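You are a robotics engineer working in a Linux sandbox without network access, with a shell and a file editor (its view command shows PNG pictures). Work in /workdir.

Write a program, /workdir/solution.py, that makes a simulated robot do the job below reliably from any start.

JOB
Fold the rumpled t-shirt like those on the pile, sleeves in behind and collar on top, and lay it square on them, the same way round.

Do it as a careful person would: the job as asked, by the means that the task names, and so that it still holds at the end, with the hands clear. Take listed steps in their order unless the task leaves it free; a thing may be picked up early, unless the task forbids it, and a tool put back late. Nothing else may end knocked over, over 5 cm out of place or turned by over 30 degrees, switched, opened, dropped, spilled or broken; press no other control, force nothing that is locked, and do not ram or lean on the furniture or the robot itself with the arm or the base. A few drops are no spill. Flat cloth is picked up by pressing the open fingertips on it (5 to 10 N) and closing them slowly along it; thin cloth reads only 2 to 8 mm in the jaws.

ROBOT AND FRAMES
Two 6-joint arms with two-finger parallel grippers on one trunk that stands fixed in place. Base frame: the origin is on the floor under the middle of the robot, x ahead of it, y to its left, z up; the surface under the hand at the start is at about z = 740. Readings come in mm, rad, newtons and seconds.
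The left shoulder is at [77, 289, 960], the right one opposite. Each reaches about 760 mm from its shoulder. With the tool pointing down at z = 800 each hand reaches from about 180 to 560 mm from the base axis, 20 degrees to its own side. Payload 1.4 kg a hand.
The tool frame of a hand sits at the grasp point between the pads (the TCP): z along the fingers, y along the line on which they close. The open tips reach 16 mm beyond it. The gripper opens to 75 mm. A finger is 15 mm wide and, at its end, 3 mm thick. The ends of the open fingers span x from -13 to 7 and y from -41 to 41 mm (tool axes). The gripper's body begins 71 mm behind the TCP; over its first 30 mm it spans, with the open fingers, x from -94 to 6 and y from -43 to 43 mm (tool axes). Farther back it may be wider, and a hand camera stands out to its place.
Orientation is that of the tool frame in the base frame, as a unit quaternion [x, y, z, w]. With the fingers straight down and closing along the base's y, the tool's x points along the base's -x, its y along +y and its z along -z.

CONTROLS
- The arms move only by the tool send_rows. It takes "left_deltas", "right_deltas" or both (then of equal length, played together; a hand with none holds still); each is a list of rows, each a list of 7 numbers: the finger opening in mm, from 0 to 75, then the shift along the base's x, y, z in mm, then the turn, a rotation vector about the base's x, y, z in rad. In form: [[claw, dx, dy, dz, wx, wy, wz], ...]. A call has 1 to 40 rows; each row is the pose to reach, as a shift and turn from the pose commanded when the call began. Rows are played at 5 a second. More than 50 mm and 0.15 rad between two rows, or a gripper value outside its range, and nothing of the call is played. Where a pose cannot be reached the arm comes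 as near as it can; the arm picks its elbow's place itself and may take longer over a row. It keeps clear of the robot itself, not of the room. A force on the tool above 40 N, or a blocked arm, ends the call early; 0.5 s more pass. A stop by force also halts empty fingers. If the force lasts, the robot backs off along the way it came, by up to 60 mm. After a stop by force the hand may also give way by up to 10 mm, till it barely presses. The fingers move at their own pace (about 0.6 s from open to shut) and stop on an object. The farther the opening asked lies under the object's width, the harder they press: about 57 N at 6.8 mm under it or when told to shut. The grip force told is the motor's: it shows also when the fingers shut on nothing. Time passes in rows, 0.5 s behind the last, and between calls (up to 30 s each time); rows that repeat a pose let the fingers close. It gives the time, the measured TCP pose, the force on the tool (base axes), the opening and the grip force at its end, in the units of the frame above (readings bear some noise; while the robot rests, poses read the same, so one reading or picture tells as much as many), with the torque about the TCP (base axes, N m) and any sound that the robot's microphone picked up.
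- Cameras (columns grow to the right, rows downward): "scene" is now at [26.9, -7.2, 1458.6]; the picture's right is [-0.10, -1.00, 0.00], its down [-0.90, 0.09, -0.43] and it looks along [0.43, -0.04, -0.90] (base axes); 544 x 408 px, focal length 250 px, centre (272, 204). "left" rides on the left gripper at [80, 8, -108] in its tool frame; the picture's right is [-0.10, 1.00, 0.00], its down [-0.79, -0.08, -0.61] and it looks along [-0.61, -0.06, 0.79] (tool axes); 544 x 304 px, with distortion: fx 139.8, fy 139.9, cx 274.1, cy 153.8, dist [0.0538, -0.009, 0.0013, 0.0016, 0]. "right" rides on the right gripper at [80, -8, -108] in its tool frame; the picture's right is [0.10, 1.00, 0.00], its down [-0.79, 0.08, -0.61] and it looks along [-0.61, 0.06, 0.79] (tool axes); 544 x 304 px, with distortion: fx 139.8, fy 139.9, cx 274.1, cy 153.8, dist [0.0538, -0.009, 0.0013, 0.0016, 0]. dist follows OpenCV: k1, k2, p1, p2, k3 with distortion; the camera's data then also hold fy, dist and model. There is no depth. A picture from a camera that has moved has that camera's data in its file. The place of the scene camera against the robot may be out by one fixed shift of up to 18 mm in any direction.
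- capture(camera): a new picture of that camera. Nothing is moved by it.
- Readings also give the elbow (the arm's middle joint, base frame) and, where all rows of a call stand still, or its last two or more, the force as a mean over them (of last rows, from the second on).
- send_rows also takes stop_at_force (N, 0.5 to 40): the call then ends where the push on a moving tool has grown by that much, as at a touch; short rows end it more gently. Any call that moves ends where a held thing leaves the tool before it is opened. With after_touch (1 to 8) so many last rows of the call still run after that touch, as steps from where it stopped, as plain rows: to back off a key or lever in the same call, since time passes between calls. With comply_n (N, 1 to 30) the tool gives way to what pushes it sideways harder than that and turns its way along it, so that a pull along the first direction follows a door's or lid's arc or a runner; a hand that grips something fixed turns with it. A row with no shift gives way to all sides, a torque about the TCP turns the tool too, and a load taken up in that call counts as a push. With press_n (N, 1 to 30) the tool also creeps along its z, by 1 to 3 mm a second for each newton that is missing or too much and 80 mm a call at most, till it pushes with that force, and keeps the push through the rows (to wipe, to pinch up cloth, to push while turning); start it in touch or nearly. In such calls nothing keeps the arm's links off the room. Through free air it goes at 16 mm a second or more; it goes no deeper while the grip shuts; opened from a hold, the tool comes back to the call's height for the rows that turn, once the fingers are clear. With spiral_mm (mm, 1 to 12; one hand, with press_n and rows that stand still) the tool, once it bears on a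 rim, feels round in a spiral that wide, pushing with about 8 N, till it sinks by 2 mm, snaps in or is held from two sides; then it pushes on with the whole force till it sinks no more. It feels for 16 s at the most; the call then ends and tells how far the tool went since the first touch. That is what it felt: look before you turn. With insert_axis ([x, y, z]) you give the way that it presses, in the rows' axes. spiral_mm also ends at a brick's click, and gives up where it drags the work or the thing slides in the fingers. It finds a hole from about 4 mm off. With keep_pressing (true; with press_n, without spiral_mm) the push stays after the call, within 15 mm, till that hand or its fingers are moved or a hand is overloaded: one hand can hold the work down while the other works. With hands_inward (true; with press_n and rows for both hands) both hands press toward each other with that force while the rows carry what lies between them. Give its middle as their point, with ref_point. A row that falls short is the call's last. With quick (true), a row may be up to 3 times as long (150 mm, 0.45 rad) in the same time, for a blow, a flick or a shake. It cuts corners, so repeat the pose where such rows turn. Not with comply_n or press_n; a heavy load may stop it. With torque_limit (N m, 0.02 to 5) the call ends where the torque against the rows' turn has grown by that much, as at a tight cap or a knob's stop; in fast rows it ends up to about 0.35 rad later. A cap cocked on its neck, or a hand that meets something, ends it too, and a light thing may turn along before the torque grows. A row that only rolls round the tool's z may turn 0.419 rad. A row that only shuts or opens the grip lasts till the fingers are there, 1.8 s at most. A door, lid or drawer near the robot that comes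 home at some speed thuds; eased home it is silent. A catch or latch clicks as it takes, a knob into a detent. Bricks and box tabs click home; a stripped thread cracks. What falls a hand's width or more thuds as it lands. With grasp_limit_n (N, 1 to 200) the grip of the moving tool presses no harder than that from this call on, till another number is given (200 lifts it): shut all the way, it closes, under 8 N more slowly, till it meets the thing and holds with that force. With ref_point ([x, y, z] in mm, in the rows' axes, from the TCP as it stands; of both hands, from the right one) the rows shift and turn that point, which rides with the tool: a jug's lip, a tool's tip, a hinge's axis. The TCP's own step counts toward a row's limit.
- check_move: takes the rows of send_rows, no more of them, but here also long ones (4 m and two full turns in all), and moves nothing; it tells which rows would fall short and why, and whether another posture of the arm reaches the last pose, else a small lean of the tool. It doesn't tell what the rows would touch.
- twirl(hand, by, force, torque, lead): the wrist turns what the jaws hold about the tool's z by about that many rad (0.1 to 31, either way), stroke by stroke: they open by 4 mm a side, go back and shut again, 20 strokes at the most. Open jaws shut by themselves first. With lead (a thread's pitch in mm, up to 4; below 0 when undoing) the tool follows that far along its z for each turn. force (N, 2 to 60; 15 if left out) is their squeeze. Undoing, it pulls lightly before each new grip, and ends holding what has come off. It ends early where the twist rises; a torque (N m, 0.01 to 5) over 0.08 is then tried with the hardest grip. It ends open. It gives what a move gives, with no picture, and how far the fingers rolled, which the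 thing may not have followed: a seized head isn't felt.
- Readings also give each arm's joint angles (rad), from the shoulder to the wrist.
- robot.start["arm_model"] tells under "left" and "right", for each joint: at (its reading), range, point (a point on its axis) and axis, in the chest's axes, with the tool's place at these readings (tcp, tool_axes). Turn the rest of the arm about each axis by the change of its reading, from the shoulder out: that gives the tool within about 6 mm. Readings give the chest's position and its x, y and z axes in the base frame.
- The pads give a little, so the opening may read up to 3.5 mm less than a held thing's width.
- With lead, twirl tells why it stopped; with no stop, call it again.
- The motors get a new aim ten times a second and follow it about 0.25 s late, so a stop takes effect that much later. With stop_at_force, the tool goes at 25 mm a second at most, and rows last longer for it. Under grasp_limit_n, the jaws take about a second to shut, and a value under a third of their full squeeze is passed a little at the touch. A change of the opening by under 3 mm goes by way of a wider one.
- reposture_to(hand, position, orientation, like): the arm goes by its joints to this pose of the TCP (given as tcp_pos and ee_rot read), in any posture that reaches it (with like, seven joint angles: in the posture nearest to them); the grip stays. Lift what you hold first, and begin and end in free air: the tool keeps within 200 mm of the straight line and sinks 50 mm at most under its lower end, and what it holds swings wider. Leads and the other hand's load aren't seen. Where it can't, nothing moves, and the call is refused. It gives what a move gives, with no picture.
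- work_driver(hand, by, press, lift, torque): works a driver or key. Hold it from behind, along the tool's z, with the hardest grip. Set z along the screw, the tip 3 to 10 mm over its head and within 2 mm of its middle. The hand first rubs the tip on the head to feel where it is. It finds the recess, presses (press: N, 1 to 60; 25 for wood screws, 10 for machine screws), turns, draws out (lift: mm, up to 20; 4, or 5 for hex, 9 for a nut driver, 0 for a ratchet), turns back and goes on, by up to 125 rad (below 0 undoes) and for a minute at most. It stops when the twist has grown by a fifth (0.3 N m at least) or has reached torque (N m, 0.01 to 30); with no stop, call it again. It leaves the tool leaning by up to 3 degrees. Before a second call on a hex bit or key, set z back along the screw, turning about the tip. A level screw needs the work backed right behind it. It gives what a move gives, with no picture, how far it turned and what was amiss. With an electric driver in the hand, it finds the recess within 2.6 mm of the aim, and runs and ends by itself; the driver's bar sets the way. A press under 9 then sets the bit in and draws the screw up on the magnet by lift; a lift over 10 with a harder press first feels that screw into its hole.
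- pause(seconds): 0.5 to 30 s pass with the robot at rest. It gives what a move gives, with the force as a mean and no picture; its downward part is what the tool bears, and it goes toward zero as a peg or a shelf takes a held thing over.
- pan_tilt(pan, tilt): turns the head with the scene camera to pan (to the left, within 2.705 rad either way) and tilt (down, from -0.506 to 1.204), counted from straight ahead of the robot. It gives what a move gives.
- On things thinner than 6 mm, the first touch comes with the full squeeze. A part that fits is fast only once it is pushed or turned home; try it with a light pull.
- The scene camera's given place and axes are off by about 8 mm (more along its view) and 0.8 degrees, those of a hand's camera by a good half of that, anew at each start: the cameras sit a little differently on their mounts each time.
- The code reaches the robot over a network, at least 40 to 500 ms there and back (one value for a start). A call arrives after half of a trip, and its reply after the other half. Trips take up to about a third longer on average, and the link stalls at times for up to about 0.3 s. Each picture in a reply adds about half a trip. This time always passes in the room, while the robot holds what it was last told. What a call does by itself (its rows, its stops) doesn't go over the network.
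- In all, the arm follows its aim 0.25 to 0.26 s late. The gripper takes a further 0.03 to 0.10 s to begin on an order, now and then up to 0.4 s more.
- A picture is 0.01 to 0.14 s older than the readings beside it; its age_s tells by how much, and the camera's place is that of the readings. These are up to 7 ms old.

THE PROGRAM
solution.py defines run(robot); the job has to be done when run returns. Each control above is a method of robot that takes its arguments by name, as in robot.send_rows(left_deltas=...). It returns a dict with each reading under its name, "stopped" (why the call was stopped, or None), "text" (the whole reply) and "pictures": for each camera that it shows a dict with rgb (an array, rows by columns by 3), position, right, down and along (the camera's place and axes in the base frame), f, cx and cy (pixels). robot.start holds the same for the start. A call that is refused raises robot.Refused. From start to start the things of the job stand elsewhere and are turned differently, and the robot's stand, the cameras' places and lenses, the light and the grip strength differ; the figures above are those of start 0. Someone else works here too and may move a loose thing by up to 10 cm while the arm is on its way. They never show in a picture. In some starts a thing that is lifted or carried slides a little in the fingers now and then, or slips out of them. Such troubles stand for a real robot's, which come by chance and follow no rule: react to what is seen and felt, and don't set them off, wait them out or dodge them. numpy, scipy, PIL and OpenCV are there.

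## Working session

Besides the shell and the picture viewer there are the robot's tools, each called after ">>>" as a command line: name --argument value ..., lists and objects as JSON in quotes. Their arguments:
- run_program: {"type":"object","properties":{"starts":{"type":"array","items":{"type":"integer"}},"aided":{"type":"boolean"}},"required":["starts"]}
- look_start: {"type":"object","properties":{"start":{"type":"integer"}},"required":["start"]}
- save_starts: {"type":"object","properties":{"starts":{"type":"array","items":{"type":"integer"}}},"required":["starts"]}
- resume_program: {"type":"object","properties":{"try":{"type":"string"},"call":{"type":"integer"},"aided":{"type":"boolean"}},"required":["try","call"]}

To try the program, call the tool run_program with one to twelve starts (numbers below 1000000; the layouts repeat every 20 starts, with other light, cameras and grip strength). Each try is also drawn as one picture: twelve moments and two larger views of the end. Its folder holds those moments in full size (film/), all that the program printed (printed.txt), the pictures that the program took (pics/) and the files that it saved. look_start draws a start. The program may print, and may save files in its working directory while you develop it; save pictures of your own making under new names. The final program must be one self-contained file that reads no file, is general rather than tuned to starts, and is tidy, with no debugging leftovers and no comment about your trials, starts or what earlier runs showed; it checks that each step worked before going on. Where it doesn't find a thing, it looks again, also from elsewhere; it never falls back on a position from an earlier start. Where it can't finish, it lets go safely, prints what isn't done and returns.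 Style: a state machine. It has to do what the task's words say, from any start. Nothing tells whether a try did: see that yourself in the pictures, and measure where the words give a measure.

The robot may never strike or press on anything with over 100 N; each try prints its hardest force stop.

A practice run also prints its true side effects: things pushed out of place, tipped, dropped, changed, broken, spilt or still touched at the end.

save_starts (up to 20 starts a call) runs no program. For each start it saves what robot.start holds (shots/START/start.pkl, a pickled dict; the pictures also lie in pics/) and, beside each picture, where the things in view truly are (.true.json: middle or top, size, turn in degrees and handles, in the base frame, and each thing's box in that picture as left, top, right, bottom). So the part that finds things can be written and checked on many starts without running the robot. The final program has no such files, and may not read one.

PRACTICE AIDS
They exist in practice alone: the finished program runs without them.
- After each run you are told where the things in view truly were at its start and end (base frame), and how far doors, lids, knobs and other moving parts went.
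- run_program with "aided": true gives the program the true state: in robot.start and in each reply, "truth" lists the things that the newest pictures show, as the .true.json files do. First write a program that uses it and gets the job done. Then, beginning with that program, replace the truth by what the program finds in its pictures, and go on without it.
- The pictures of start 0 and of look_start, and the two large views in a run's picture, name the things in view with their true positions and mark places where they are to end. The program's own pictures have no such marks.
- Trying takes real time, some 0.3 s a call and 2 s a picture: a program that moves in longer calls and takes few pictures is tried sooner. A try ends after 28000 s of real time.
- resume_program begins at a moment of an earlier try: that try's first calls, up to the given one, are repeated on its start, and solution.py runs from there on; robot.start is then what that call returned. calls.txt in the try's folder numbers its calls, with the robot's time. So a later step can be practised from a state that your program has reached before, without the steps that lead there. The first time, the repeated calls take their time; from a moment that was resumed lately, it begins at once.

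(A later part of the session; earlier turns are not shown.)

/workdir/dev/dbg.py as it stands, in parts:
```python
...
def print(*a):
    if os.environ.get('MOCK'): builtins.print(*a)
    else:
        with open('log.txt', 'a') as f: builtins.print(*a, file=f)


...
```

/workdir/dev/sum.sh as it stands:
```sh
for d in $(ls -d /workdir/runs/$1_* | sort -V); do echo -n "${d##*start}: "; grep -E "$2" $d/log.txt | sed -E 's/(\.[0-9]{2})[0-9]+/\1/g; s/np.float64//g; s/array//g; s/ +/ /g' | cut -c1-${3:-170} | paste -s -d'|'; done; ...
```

View /workdir/view/a.png

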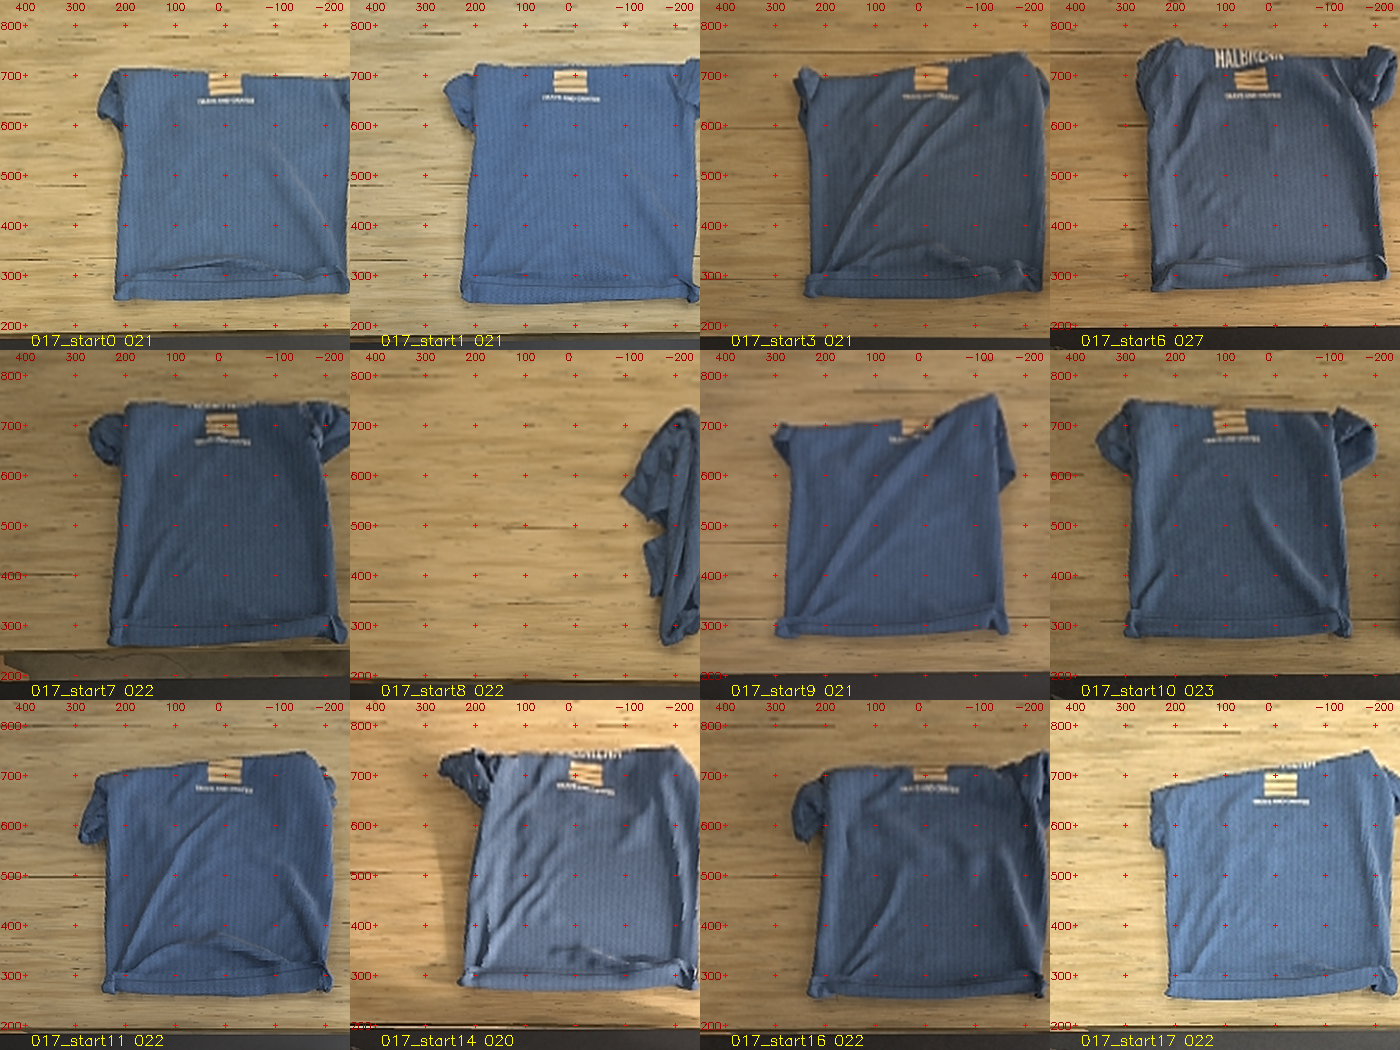

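```bash
cd /workdir && python3 dev/last.py 017 -i=6 -n 4 -s 0.5 -r 150,850,-250,450 -k 0,1,3,6,7,9,10,11,14,16,17; cp view/a.png view/b.png; python3 dev/last.py 017 -i=-4,-3,-2 -n 3 --raw -s 0.8 -k 0,16,17,6,11;  sh dev/sum.sh 017 "TRIAL|^up t" 400 | sed -E 's/up t [0-9.]+ real [0-9]+ ([lr]) [^|]*open/\1/g'
```

```text
0: l 2.7 57.6|r 2.6 57.4|l 3.0 57.0|r 2.9 57.0|TRIAL {'op': 75, 'deep': 13, 'rows': 8, 'press': 0}|l 6.6 33.0|TRIAL {'sweep': 0, 'op': 75, 'deep': 7, 'rows': 1, 'press': 0}|l 6.4 18.4|r 6.4 6.8
1: l 3.4 10.8|r 3.0 55.2|l 2.7 54.7|r 3.0 5.2|TRIAL {'op': 75, 'deep': 0, 'rows': 8, 'press': 6}|l 7.6 44.3|TRIAL {'sweep': 15, 'op': 75, 'deep': 7, 'rows': 8, 'press': 0}
3: l 3.0 51.7|r 3.2 43.8|l 3.2 16.4|r 3.6 18.1|TRIAL {'op': 55, 'deep': 7, 'rows': 1, 'press': 0}|l 6.8 6.1|TRIAL {'sweep': 15, 'op': 75, 'deep': 13, 'rows': 8, 'press': 0}
6: l 0.0 22.3|r 3.1 56.9|l 3.1 45.5|l 4.8 8.0|r 2.7 56.6|TRIAL {'op': 55, 'deep': 13, 'rows': 8, 'press': 0}|l 5.1 56.5|TRIAL {'sweep': 0, 'op': 55, 'deep': 7, 'rows': 1, 'press': 0}|l 4.8 57.2|r 2.7 57.4
7: l 3.0 55.1|r 4.4 13.9|l 4.4 55.2|r 3.2 55.2|TRIAL {'op': 55, 'deep': 0, 'rows': 8, 'press': 6}|l 2.8 55.2|TRIAL {'sweep': 15, 'op': 55, 'deep': 7, 'rows': 8, 'press': 0}
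8: l 0.7 0.1|r 3.7 18.4
9: l 3.1 48.3|r 3.9 6.9|l 5.5 31.9|r 2.0 53.0
10: l 3.1 27.9|r 5.2 7.7|l 3.8 58.0|r 3.5 50.3
11: l 4.2 8.7|r 3.6 8.1|l 3.2 57.6|r 4.0 58.2|TRIAL {'op': 75, 'deep': 13, 'rows': 1, 'press': 0}|l 5.5 57.5|TRIAL {'sweep': 15, 'op': 55, 'deep': 0, 'rows': 8, 'press': 13}|l 7.4 9.8|r 7.6 11.9
14: l 3.1 53.0|r 3.3 53.1|l 4.0 52.2|r 3.1 53.4|TRIAL {'op': 75, 'deep': 0, 'rows': 8, 'press': 13}|l 5.5 43.4|TRIAL {'sweep': 0, 'op': 75, 'deep': 13, 'rows': 1, 'press': 0}
16: l 3.2 27.6|r 3.5 17.1|l 4.2 59.8|r 2.9 60.0|TRIAL {'op': 55, 'deep': 7, 'rows': 8, 'press': 0}|l 3.8 60.5|TRIAL {'sweep': 0, 'op': 75, 'deep': 0, 'rows': 8, 'press': 6}|l 5.8 37.9|r 7.7 7.0
17: l 2.7 59.9|r 4.3 20.2|l 3.0 59.9|r 3.5 21.6|TRIAL {'op': 55, 'deep': 13, 'rows': 1, 'press': 0}|l 4.6 60.0|TRIAL {'sweep': 15, 'op': 75, 'deep': 0, 'rows': 8, 'press': 13}|l 5.1 60.0|r 6.5 48.8
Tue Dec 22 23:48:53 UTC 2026
```

View /workdir/view/b.png

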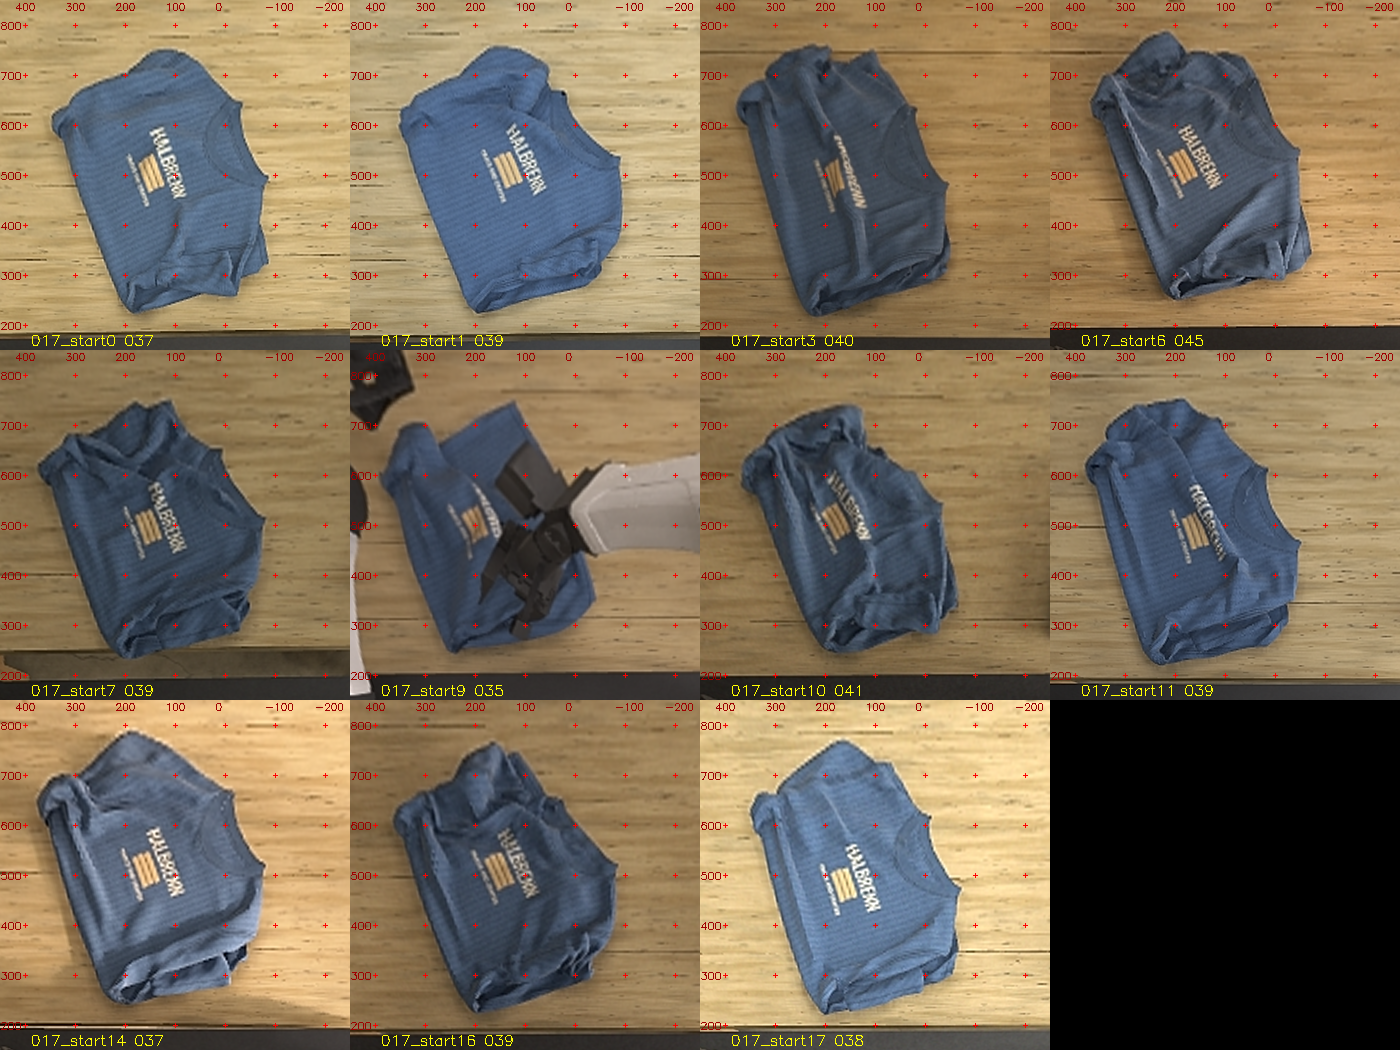

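View /workdir/view/a.png

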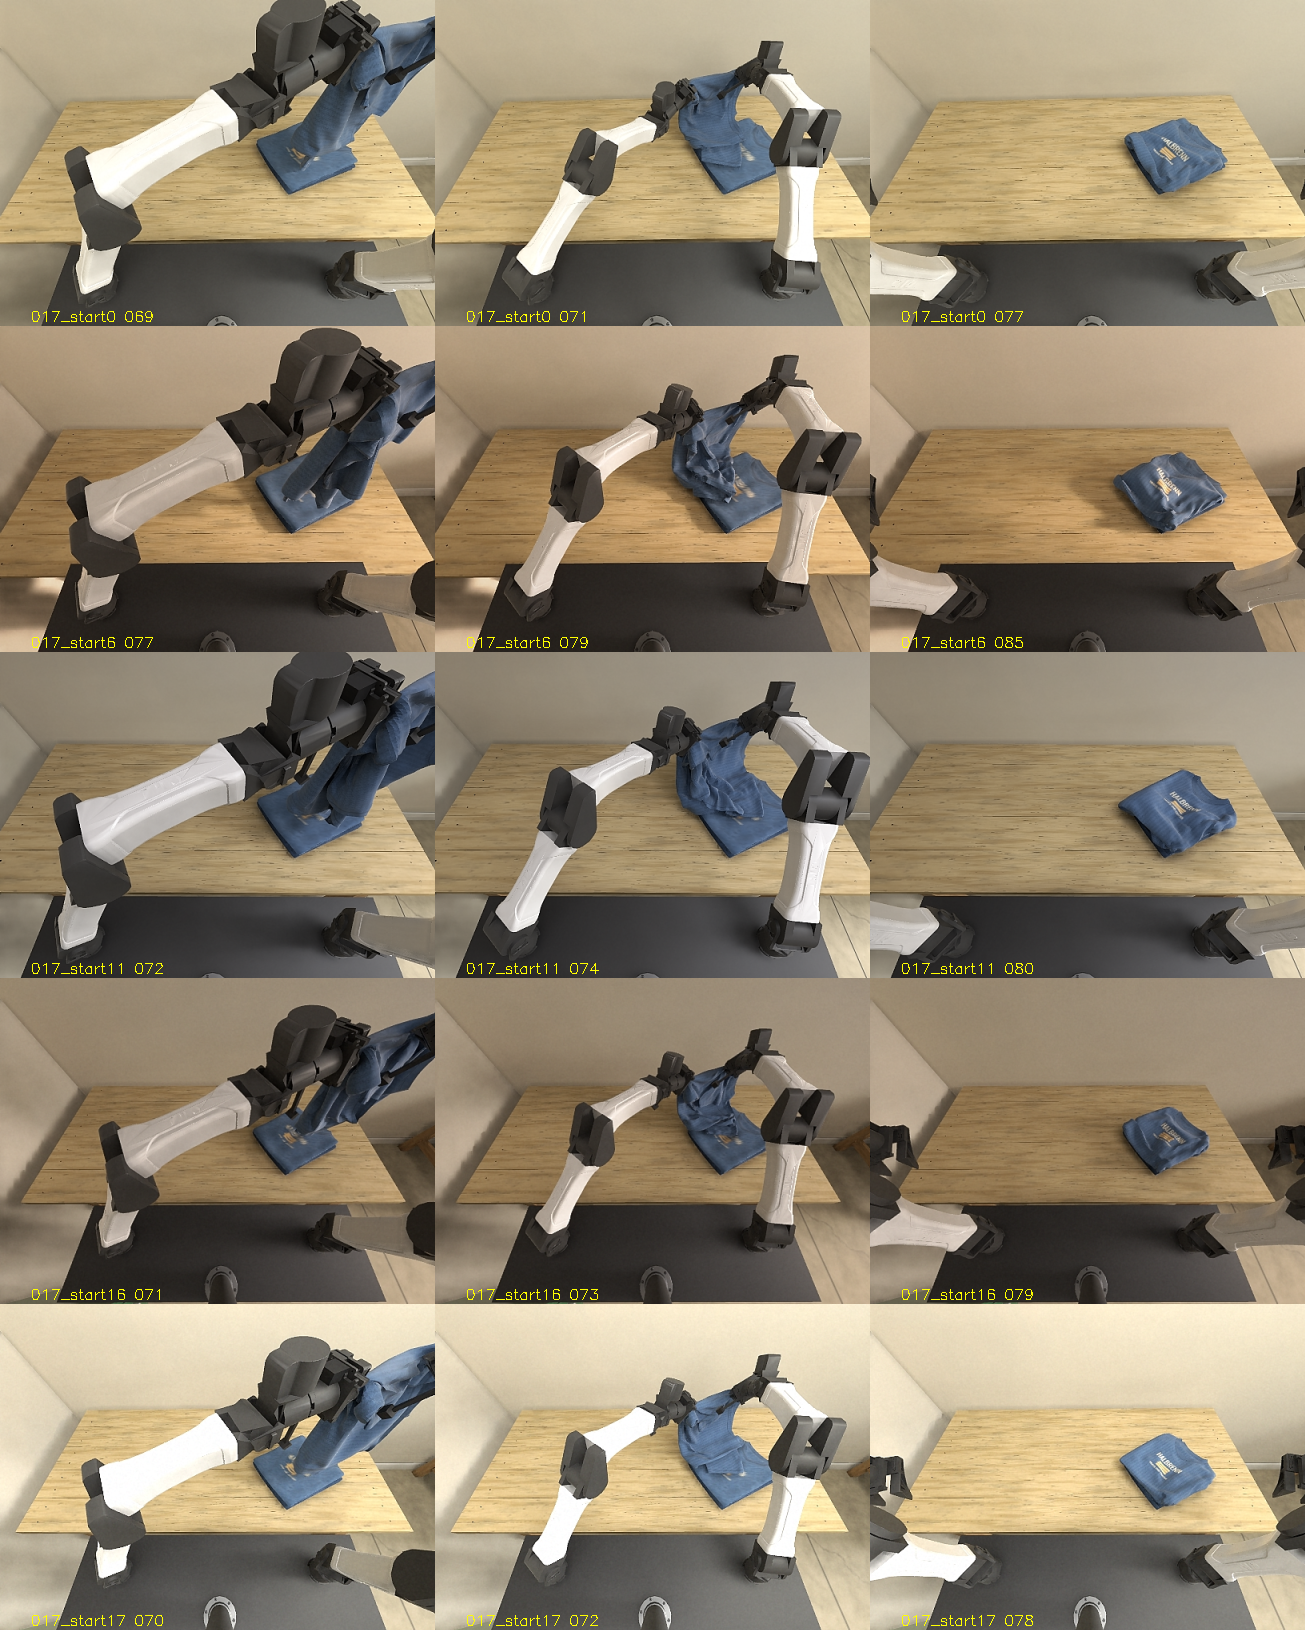

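```bash
cd /workdir && python3 dev/last.py 017 -i=-2,7 -n 4 -s 0.7 -r 250,800,-650,-100 -z 790 -k 0,16,17,6,11; for k in 0 6 11 16 17; do echo == $k; grep -A22 "TRIAL {'sweep" runs/017_start$k/log.txt | grep -E "truth|hang|laid" | cut -c1-130; done; for k in 1 7 14; do echo == $k;  tail -n 12 runs/017_start$k/log.txt | cut -c1-150; done; tail -n 16 runs/017_start8/log.txt | cut -c1-150;  tail -n 6 runs/017_start9/log.txt | cut -c1-150
```

```text
== 0
  truth [[716, 85, 742], [382, -48, 743], [375, -5, 763], [646, 117, 758]] neck [584, -34, 742] open 0.38 top 803.0 {}
hang t 112.7 real 933 l [ 417. -256. 1289.] err [ -0.7  -1.  -13.3] F [-3.   5.5 -5.8] open 6.2 17.2
hang t 112.7 real 933 r [ 510. -466. 1289.] err [-0.5  8.9 -7.9] F [-3.7  2.7 -3.7] open 6.2 5.6
  truth [[483, -452, 910], [507, -478, 1167], [444, -442, 1096], [468, -347, 812]] neck [514, -513, 1130] open 0.08 top 1299.0 {}
  truth [[586, -390, 791], [781, -360, 877], [717, -318, 818], [481, -349, 780]] neck [795, -387, 846] open 0.22 top 1018.0 {}
laid t 119.7 real 1031 l [ 362. -281.  801.] err [1.8 2.3 2.2] F [-4.   8.8  2.2] open 4.9 57.2
laid t 119.7 real 1031 r [ 455. -490.  801.] err [ 0.6  3.9 -1.8] F [ 6.9 -1.   0.6] open 4.2 57.2
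  truth [[589, -391, 781], [538, -461, 781], [565, -396, 792], [481, -348, 780]] neck [608, -466, 781] open 0.26 top 839.0 {}
== 6
  truth [[723, 69, 742], [344, -41, 741], [375, -17, 765], [720, 235, 741]] neck [616, 5, 745] open 0.42 top 800.0 {}
hang t 139.5 real 1132 l [ 348. -271. 1289.] err [  3.3   1.7 -13.5] F [-2.8  5.1 -5.8] open 4.4 56.7
hang t 139.5 real 1132 r [ 455. -482. 1289.] err [ 0.7  5.3 -5.4] F [-2.   2.3 -1.5] open 2.7 57.0
  truth [[344, -352, 865], [338, -292, 1021], [410, -481, 1126], [431, -304, 806]] neck [453, -515, 1114] open 0.1 top 1300.0 {}
  truth [[427, -322, 792], [535, -187, 808], [694, -335, 843], [422, -314, 781]] neck [724, -378, 829] open 0.19 top 1028.0 {}
laid t 147.0 real 1211 l [ 294. -298.  801.] err [7.7 3.2 6.4] F [-2.8  9.7  4.2] open 4.4 57.5
laid t 147.0 real 1211 r [ 402. -509.  801.] err [-0.5  4.  -1.5] F [ 4.5 -1.2 -1.6] open 2.7 56.9
  truth [[427, -325, 790], [508, -199, 799], [516, -432, 782], [422, -314, 780]] neck [583, -449, 783] open 0.28 top 838.0 {}
== 11
  truth [[674, 69, 742], [331, -5, 742], [375, 9, 745], [667, 181, 741]] neck [552, -8, 742] open 0.38 top 798.0 {}
hang t 130.2 real 998 l [ 372. -276. 1289.] err [ -0.8  -7.3 -13.2] F [-3.   5.7 -4.9] open 7.0 7.4
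hang t 130.2 real 998 r [ 476. -473. 1289.] err [  9.4   1.4 -18.8] F [-2.9  1.7 -3.6] open 7.2 9.8
  truth [[404, -372, 855], [369, -303, 1028], [492, -485, 1214], [472, -436, 812]] neck [451, -553, 1159] open 0.09 top 1301.0 {}
  truth [[473, -352, 785], [568, -182, 789], [761, -331, 939], [489, -436, 782]] neck [782, -415, 875] open 0.26 top 1019.0 {}
laid t 138.2 real 1097 l [ 319. -305.  801.] err [ 9.8 -8.4  5.8] F [-1.5  9.2  6.8] open 7.2 8.1
laid t 138.2 real 1097 r [ 423. -501.  801.] err [  8.3   2.4 -10.1] F [ 5.1 -1.8  1.6] open 7.2 9.5
  truth [[471, -353, 783], [534, -185, 812], [462, -477, 793], [490, -436, 780]] neck [591, -516, 781] open 0.3 top 842.0 {}
== 16
  truth [[723, 102, 742], [310, -4, 741], [361, -11, 765], [673, 164, 745]] neck [558, -15, 742] open 0.39 top 803.0 {}
hang t 125.8 real 1006 l [ 366. -284. 1289.] err [ -1.5  -3.8 -16.7] F [-1.9  4.4 -4.5] open 5.4 36.8
hang t 125.8 real 1006 r [ 478. -477. 1289.] err [ -1.1   3.6 -16.5] F [-3.9  3.4 -3.9] open 5.1 59.3
  truth [[442, -525, 963], [485, -479, 1160], [447, -501, 1107], [493, -443, 830]] neck [450, -555, 1179] open 0.09 top 1306.0 {}
  truth [[629, -413, 806], [732, -333, 882], [700, -356, 830], [522, -413, 788]] neck [757, -426, 894] open 0.19 top 1023.0 {}
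laid t 133.0 real 1112 l [ 314. -314.  801.] err [ 4.1 -1.9  2.6] F [0.8 4.5 6.7] open 5.4 36.3
laid t 133.0 real 1112 r [ 426. -507.  801.] err [ 0.3  0.8 -6.2] F [ 5.5 -0.8  2.1] open 4.8 58.8
  truth [[604, -430, 785], [516, -465, 793], [552, -447, 780], [519, -412, 780]] neck [583, -529, 781] open 0.3 top 828.0 {}
== 17
  truth [[703, 60, 743], [353, -40, 742], [336, 7, 752], [693, 159, 748]] neck [546, -24, 746] open 0.4 top 805.0 {}
hang t 128.8 real 1095 l [ 346. -270. 1289.] err [  4.7  -5.7 -18.3] F [-0.3  1.3 -3.8] open 4.9 60.3
hang t 128.8 real 1095 r [ 456. -478. 1289.] err [  6.4   7.7 -18.7] F [-3.9  4.8 -3.5] open 6.2 47.5
  truth [[434, -548, 948], [447, -509, 1217], [441, -463, 1202], [442, -438, 822]] neck [443, -541, 1179] open 0.08 top 1315.0 {}
  truth [[613, -437, 781], [718, -367, 925], [703, -320, 924], [467, -410, 783]] neck [737, -403, 887] open 0.22 top 1030.0 {}
laid t 135.6 real 1199 l [ 293. -299.  801.] err [ 8.3 -5.1  1.4] F [-1.4  9.1  5.4] open 4.9 60.6
laid t 135.6 real 1199 r [ 403. -506.  801.] err [  5.7   3.4 -10.1] F [ 5.  -1.3 -0.1] open 6.2 46.3
  truth [[612, -438, 781], [490, -494, 782], [437, -469, 781], [466, -409, 780]] neck [569, -500, 784] open 0.3 top 828.0 {}
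== 1
  GAP 7 [13  8  9] [333.2 228.4 870. ] [419.4   7.3 870. ]
  reg left guess [-10.6  -2.1] [-19.2  16. ] 1.0
  reg right guess [-11.7  -2.1] [-21.5 -14.2] 1.0
  GAP -19 [2 8 9] [358.1 208.5 740. ] [436.5  14.4 740. ]
press t 130.3 real 904 l [358. 208. 740.] err [-24.6  16.6  -0.7] F [-4.7 -4.2 30.6] open 72.6 0.1
press t 130.3 real 904 r [437.  14. 740.] err [-3.8 -0.4  6.6] F [-5.2 -4.7  8.2] open 73.7 0.0
  GAP -17 [0 7 9] [358.1 208.5 732.3] [436.5  14.4 739.6]
  NOTE ['stopped in row 2 (left hand): the force on the tool passed its limit at 44 N (the readings are from after the stop); the commanded pose is no
stop t 131.7 real 923 l [339. 229. 743.] err [0. 0. 0.] F [-0.5 -2.4 14.9] open 65.7 0.9
stop t 131.7 real 923 r [434.  16. 748.] err [0. 0. 0.] F [1.5 1.1 3.5] open 63.8 0.1
FAIL stopped in row 2 (left hand): the force on the tool passed its limit at 44 N (the readings are from after the stop); the commanded pose is now th
  truth [[691, 67, 743], [330, -27, 742], [356, -37, 767], [693, 128, 748]] neck [603, -15, 742] open 0.41 top 797.0 {}
== 7
  CAMLOW left 782 [635.3  83.  760. ]
  CAMLOW left 782 [645.3  83.  890. ]
TRIAL {'sweep': 15, 'op': 55, 'deep': 7, 'rows': 8, 'press': 0}
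  GAP 8 [14  8  9] [305.7 232.7 795. ] [379.2   8.4 795. ]
  reg left guess [11.5  5.7] [6.4 0. ] 0.89
  reg right guess [14.6 -1.4] [16.8 -3.1] 1.0
  GAP -3 [2 8 9] [326.2 229.7 740. ] [385.7  16.2 740. ]
  NOTE ['stopped in row 3 (left hand): the force on the tool passed its limit at 46 N (the readings are from after the stop); the commanded pose is no
stop t 107.1 real 809 l [302. 239. 746.] err [0. 0. 0.] F [ 0.1 -2.7  9. ] open 55.2 0.1
stop t 107.1 real 809 r [378.  12. 748.] err [0. 0. 0.] F [3.3 0.5 4. ] open 55.2 0.1
FAIL stopped in row 3 (left hand): the force on the tool passed its limit at 46 N (the readings are from after the stop); the commanded pose is now th
  truth [[707, 88, 742], [319, -36, 742], [309, -32, 759], [656, 167, 745]] neck [572, -23, 742] open 0.42 top 795.0 {}
== 14
  CAMLOW left 771 [661.6  97.8 760. ]
  CAMLOW left 771 [671.6  97.8 890. ]
TRIAL {'sweep': 0, 'op': 75, 'deep': 13, 'rows': 1, 'press': 0}
  GAP 8 [15  8  9] [327.4 246.5 795. ] [403.5  22.4 795. ]
  reg left guess [4.6 1.3] [-41.6   9.4] 0.97
  reg right guess [-9.5 -2.3] [-43.7   8.2] 1.0
  GAP -3 [3 8 9] [383.8 228.2 740. ] [446.9  12.5 740. ]
  NOTE ['stopped in row 4 (left hand): the force on the tool passed its limit at 43 N (the readings are from after the stop); the commanded pose is no
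stop t 104.0 real 763 l [348. 259. 742.] err [0. 0. 0.] F [ 3.3 -2.1  4.3] open 75.0 0.0
stop t 104.0 real 763 r [435.  15. 750.] err [0. 0. 0.] F [ 6.   2.2 -1.2] open 73.7 0.2
FAIL stopped in row 4 (left hand): the force on the tool passed its limit at 43 N (the readings are from after the stop); the commanded pose is now th
  truth [[713, 112, 744], [376, -40, 742], [361, -17, 753], [697, 165, 743]] neck [626, -27, 742] open 0.41 top 791.0 {}
  truth [[568, -267, 1048], [492, -216, 1459], [449, -161, 915], [409, -168, 741]] neck [535, -130, 789] open 0.09 top 1486.0 {}
laid t 34.3 real 351 l [285. 210. 762.] err [-4.5  4.1  1.1] F [-0.1  0.6  0.6] open 0.7 0.0
laid t 34.3 real 351 r [ 285. -210.  762.] err [-3.7 -1.4  2.1] F [ 2.4 -0.7  0.4] open 3.7 17.7
  truth [[681, -257, 789], [271, -220, 763], [579, -153, 767], [385, -174, 741]] neck [560, -98, 742] open 0.18 top 829.0 {}
LOOK t 39.9 real 422
logo [0. 0.] 0.0
hemline [410. 410. 410. 410. 410. 410. 410. 364. 316. 284. 277. 263. 259. 356. 401. 410. 410. 410. 410. 410. 410.]
waist left 79
waist right 122
VAR (53, 20) {'left': array([ 648.3, -190. ]), 'right': array([ 650.6, -318. ])}
  CAMLOW left 698 [ 653.3 -198.3  795. ]
  NOTE ['stopped in row 25 (left hand): the force on the tool passed its limit at 40 N (the readings are from after the stop); the commanded pose is n
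stop t 47.0 real 447 l [ 654. -207.  836.] err [0. 0. 0.] F [ 5.5 -4.5 -2.7] open 61.0 0.1
stop t 47.0 real 447 r [ 643. -323.  804.] err [0. 0. 0.] F [ 1.1  0.1 -1.1] open 61.8 0.1
FAIL stopped in row 25 (left hand): the force on the tool passed its limit at 40 N (the readings are from after the stop); the commanded pose is now t
  truth [[682, -258, 784], [274, -220, 762], [580, -153, 768], [386, -173, 741]] neck [560, -98, 742] open 0.18 top 827.0 {}
laid t 52.8 real 577 l [564. 311. 762.] err [ 0.4 -2.6  2.1] F [ 0.9 -1.4  2.8] open 5.1 53.0
laid t 52.8 real 577 r [255. 215. 762.] err [ 0.7 -3.1  1. ] F [-1.9 -4.4  2.1] open 2.0 53.1
stop t 55.4 real 605 l [619. 306. 899.] err [0. 0. 0.] F [-8.8  0.1 -4.3] open 59.7 0.1
stop t 55.4 real 605 r [275. 105. 847.] err [-2.3 -2.7 -3.4] F [ 2.8  1.5 -1.3] open 59.7 0.0
FAIL short
  truth [[685, 83, 742], [321, -27, 742], [407, 22, 764], [616, 300, 758]] neck [519, 95, 761] open 0.39 top 798.0 {}
```

View /workdir/view/a.png

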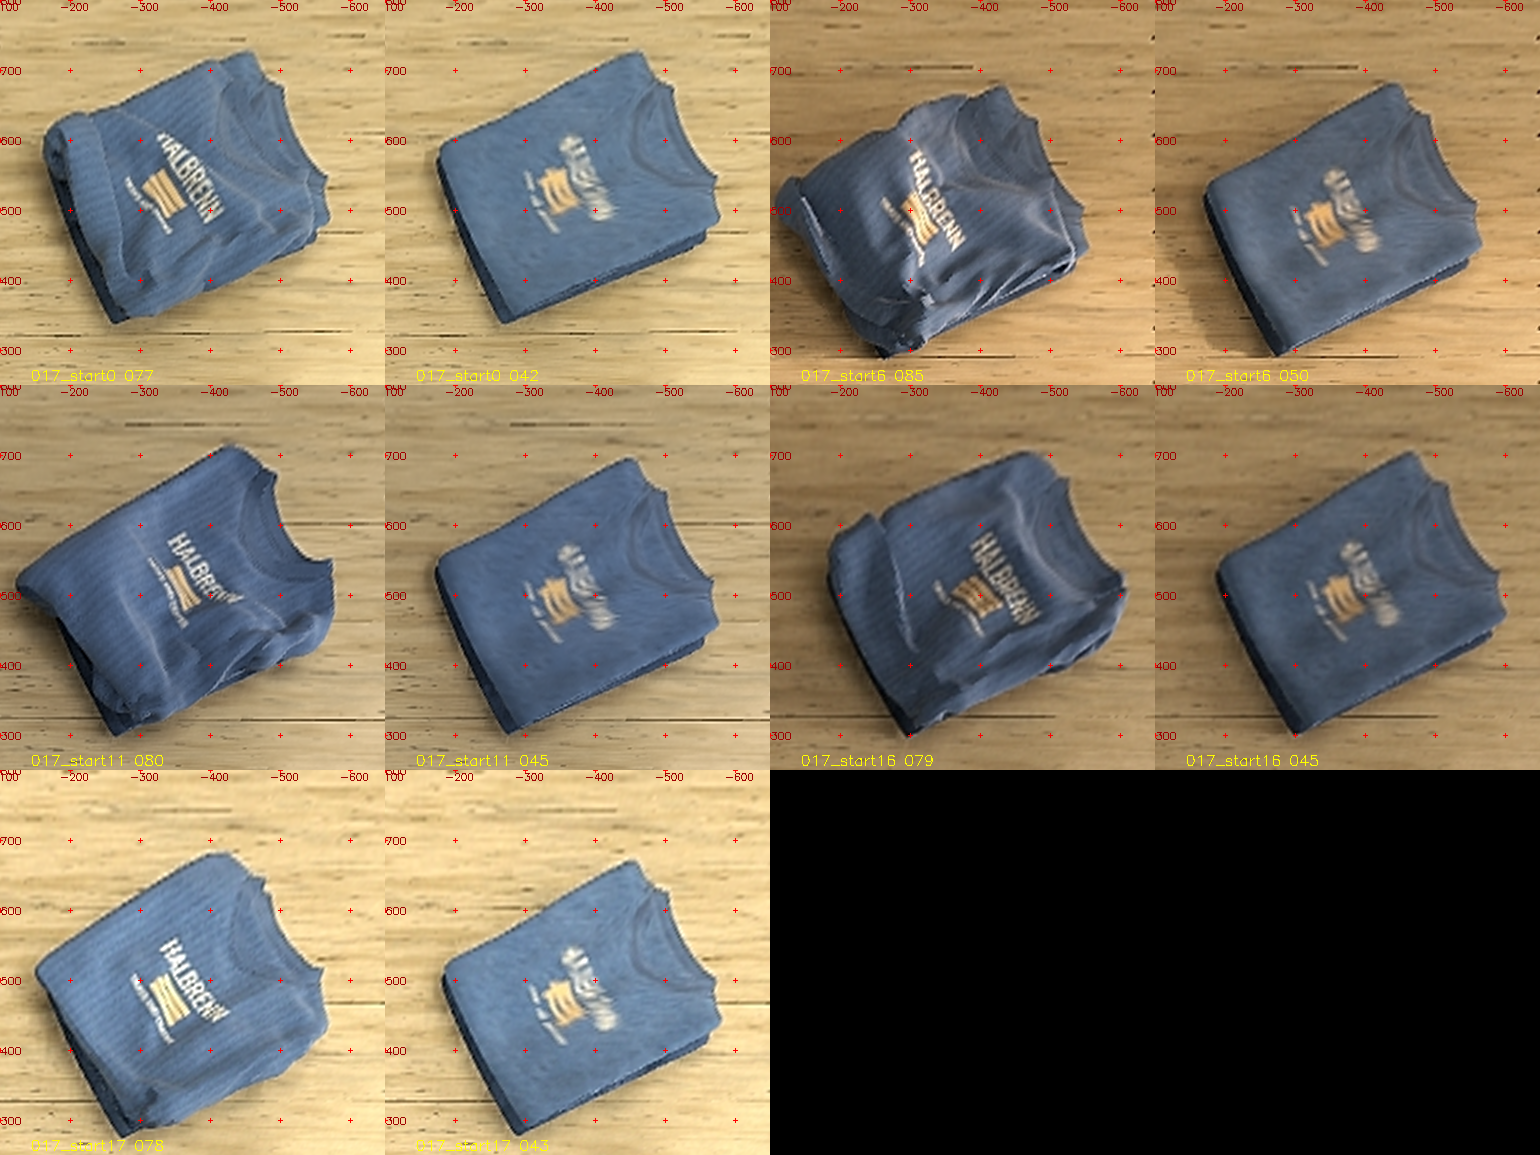

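```bash
cd /workdir && for k in 0 6 11 17; do echo == $k;  tail -n 9 runs/017_start$k/log.txt | grep -vE "NOTE|FAIL" | cut -c1-150; done; sh dev/sum.sh 017 "^work|PILE" 70 | head -12; python3 dev/last.py 017 -i=-1 -n 3 --raw -s 1 -k 0,17,6,11,16,10; ls runs/017_start17/film; tail -n 3 runs/017_start17/calls.txt | cut -c1-300
```

```text
== 0
  truth [[589, -391, 781], [538, -461, 781], [565, -396, 792], [481, -348, 780]] neck [608, -466, 781] open 0.26 top 839.0 {}
LOOK t 127.2 real 1064
PILE [([556, -375, 769], -156.0)]
arc -178.4581522442196 1.0 0.2887375301797886
  CAMLOW right 784 [ 388.7 -381.8  753. ]
push1 t 136.0 real 1163 r [ 389. -382.  753.] err [13.9  0.9  9.7] F [ 5.  11.5 22.4] open 73.6 0.0
  truth [[554, -475, 781], [607, -543, 781], [552, -499, 793], [484, -568, 781]] neck [632, -476, 781] open 0.26 top 838.0 {}
LOOK t 141.3 real 1186
PILE [([529, -498, 769], -82.0), ([505, -429, 749], -127.0)]
== 6
  truth [[427, -325, 790], [508, -199, 799], [516, -432, 782], [422, -314, 780]] neck [583, -449, 783] open 0.28 top 838.0 {}
LOOK t 159.2 real 1274
PILE [([493, -382, 769], -153.0), ([479, -386, 749], -155.0)]
arc -149.48953286265936 1.0 0.059951166597493055
stop t 166.6 real 1331 l [ 230.  560. 1010.] err [-1.  -2.4 -0.1] F [ 0.7  0.6 -0.1] open 61.2 0.0
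stop t 166.6 real 1331 r [ 415. -248.  760.] err [0. 0. 0.] F [-3.1 -0.8  6.1] open 74.5 0.2
  truth [[366, -437, 790], [358, -286, 799], [502, -468, 782], [356, -430, 780]] neck [568, -443, 782] open 0.29 top 837.0 {}
== 11
  truth [[471, -353, 783], [534, -185, 812], [462, -477, 793], [490, -436, 780]] neck [591, -516, 781] open 0.3 top 842.0 {}
LOOK t 150.9 real 1168
PILE [([519, -385, 769], -152.0), ([506, -389, 749], -155.0)]
arc -158.60398185369235 1.0 0.23382649027209151
stop t 159.4 real 1222 l [ 230.  560. 1010.] err [-1.1 -4.9 -6. ] F [-0.8 -0.3  0.8] open 61.2 0.1
stop t 159.4 real 1222 r [ 425. -296.  740.] err [0. 0. 0.] F [-3.9 -1.   1.2] open 73.7 0.1
  truth [[418, -483, 783], [357, -310, 808], [494, -582, 793], [488, -533, 780]] neck [619, -529, 781] open 0.31 top 841.0 {}
== 17
  truth [[612, -438, 781], [490, -494, 782], [437, -469, 781], [466, -409, 780]] neck [569, -500, 784] open 0.3 top 828.0 {}
LOOK t 143.2 real 1224
PILE [([493, -379, 769], -152.0), ([478, -383, 749], -153.0)]
arc -147.49975203301116 1.0 0.0481528363232085
stop t 150.6 real 1266 l [ 230.  560. 1010.] err [-1.  -7.  -4.9] F [-0.3  0.1 -0.2] open 61.8 0.0
stop t 150.6 real 1266 r [ 426. -236.  741.] err [0. 0. 0.] F [-3.9 -1.3  1. ] open 74.0 0.1
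  truth [[585, -416, 781], [509, -526, 782], [451, -534, 781], [445, -465, 780]] neck [580, -491, 783] open 0.31 top 826.0 {}
0: PILE [([506, -534, 769], -92.0), ([511, -545, 749], -95.0)]|work [ 553.9 -355.7] -1.01 [0. 7. 0. 3. 8. 0. 6. 0. 0.]|PILE [([556, -382, 769], -156.0)]|PILE [([556, -375, 769], -156.0)]|PILE [([556, -375, 769], -156.0)]|PILE [([529, -498, 769], -82.0), ([505, -429, 749], -127.0)]
1: PILE [([446, -553, 769], -94.0), ([451, -566, 749], -96.0)]|work [ 497.6 -367. ] -1.01 [0. 0. 0. 0. 0. 0. 0. 0. 0.]|PILE [([515, -392, 769], -150.0), ([502, -396, 749], -153.0)]|PILE [([512, -387, 769], -150.0), ([500, -392, 749], -152.0)]
3: PILE [([393, -491, 769], -93.0), ([398, -503, 749], -95.0)]|work [ 495.4 -357.3] -0.91 [1. 2. 0. 0. 7. 0. 0. 0. 6.]|PILE [([491, -383, 769], -148.0), ([478, -386, 749], -150.0)]|PILE [([492, -382, 769], -148.0), ([478, -386, 749], -150.0)]
6: PILE [([422, -524, 769], -87.0), ([427, -530, 749], -90.0)]|work [ 488.3 -369.1] -1.04 [0. 0. 0. 0. 0. 0. 0. 0. 0.]|PILE [([498, -394, 769], -153.0), ([483, -398, 749], -155.0)]|PILE [([493, -382, 769], -153.0), ([479, -386, 749], -155.0)]|PILE [([493, -382, 769], -153.0), ([479, -386, 749], -155.0)]
7: PILE [([488, -488, 769], -97.0), ([491, -500, 749], -100.0)]|work [ 551.9 -358.2] -1.03 [0. 4. 0. 2. 5. 0. 3. 0. 0.]|PILE [([557, -378, 769], -152.0)]
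8: PILE [([467, -541, 769], -92.0), ([472, -553, 749], -95.0)]
9: PILE [([462, -475, 769], -96.0), ([466, -488, 749], -99.0)]
10: PILE [([419, -412, 769], -96.0), ([423, -425, 749], -99.0)]|work [ 534.1 -307.2] -1.21 [ 0. 0. 6. 0. 47. 16. 0. 0. 20.]
11: PILE [([467, -554, 769], -89.0), ([473, -562, 749], -92.0)]|work [ 515.2 -363.8] -1.0 [0. 0. 0. 0. 0. 0. 0. 0. 0.]|PILE [([521, -398, 769], -153.0), ([508, -402, 749], -155.0)]|PILE [([519, -385, 769], -152.0), ([506, -389, 749], -155.0)]|PILE [([519, -385, 769], -152.0), ([506, -389, 749], -155.0)]
14: PILE [([469, -559, 769], -88.0), ([475, -565, 749], -90.0)]|work [ 516.1 -363.8] -1.0 [0. 0. 0. 0. 0. 0. 0. 0. 0.]|PILE [([529, -402, 769], -151.0), ([516, -406, 749], -153.0)]|PILE [([526, -393, 769], -150.0), ([514, -400, 749], -153.0)]
16: PILE [([455, -525, 769], -94.0), ([460, -538, 749], -96.0)]|work [ 508.2 -364.2] -0.99 [0. 0. 0. 0. 0. 0. 0. 0. 0.]|PILE [([520, -395, 769], -151.0), ([506, -398, 749], -153.0)]|PILE [([517, -387, 769], -150.0), ([505, -392, 749], -153.0)]|PILE [([517, -387, 769], -150.0), ([505, -392, 749], -153.0)]|PILE [([451, -518, 769], -92.0), ([457, -529, 749], -96.0)]
17: PILE [([422, -514, 769], -89.0), ([428, -522, 749], -92.0)]|work [ 489.6 -368.7] -1.04 [0. 0. 0. 0. 0. 0. 0. 0. 0.]|PILE [([496, -396, 769], -152.0), ([481, -401, 749], -154.0)]|PILE [([493, -379, 769], -152.0), ([478, -383, 749], -153.0)]|PILE [([493, -379, 769], -152.0), ([478, -383, 749], -153.0)]
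00_0s.png
01_11s.png
02_23s.png
03_36s.png
04_56s.png
05_72s.png
06_92s.png
07_104s.png
08_122s.png
09_129s.png
10_140s.png
11_151s.png
62 143.2 s capture
63 150.6 s send_rows
64 150.6 s capture
```

View /workdir/view/a.png

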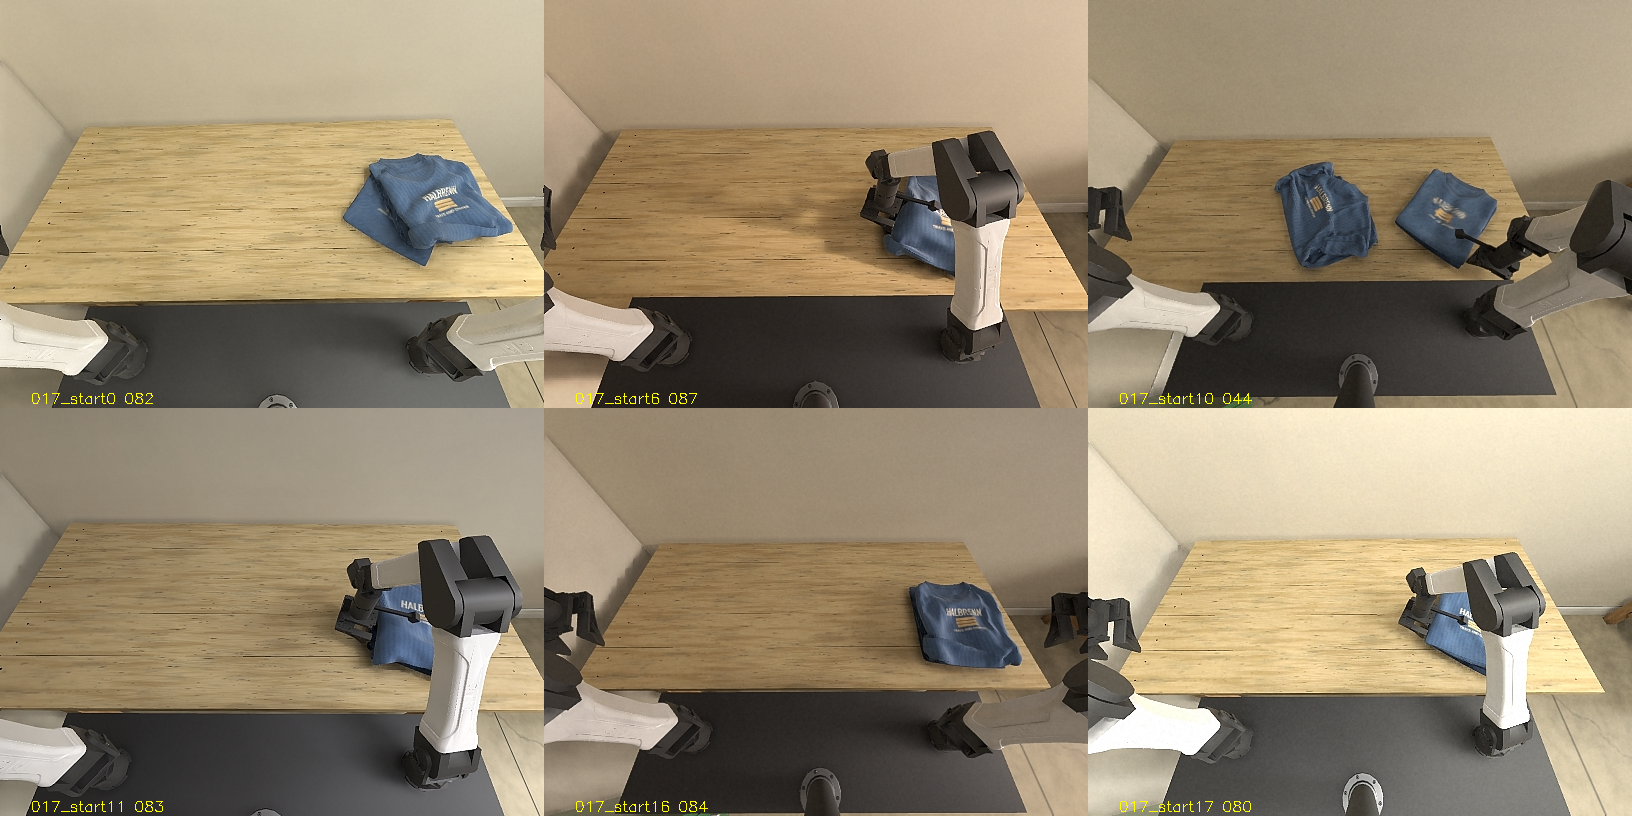

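```bash
cd /workdir && python3 -c "
import cv2
a=cv2.imread('runs/017_start17/film.png');print(a.shape);b=cv2.imread('runs/017_start16/film.png')
import numpy as np
h=a.shape[0]
f=cv2.imread('runs/017_start17/film/10_140s.png');print(f.shape)
cv2.imwrite('view/a.png',np.vstack([a[int(h*0.55):],b[int(h*0.55):]]))"
```

```text
(1000, 1280, 3)
(400, 640, 3)
```

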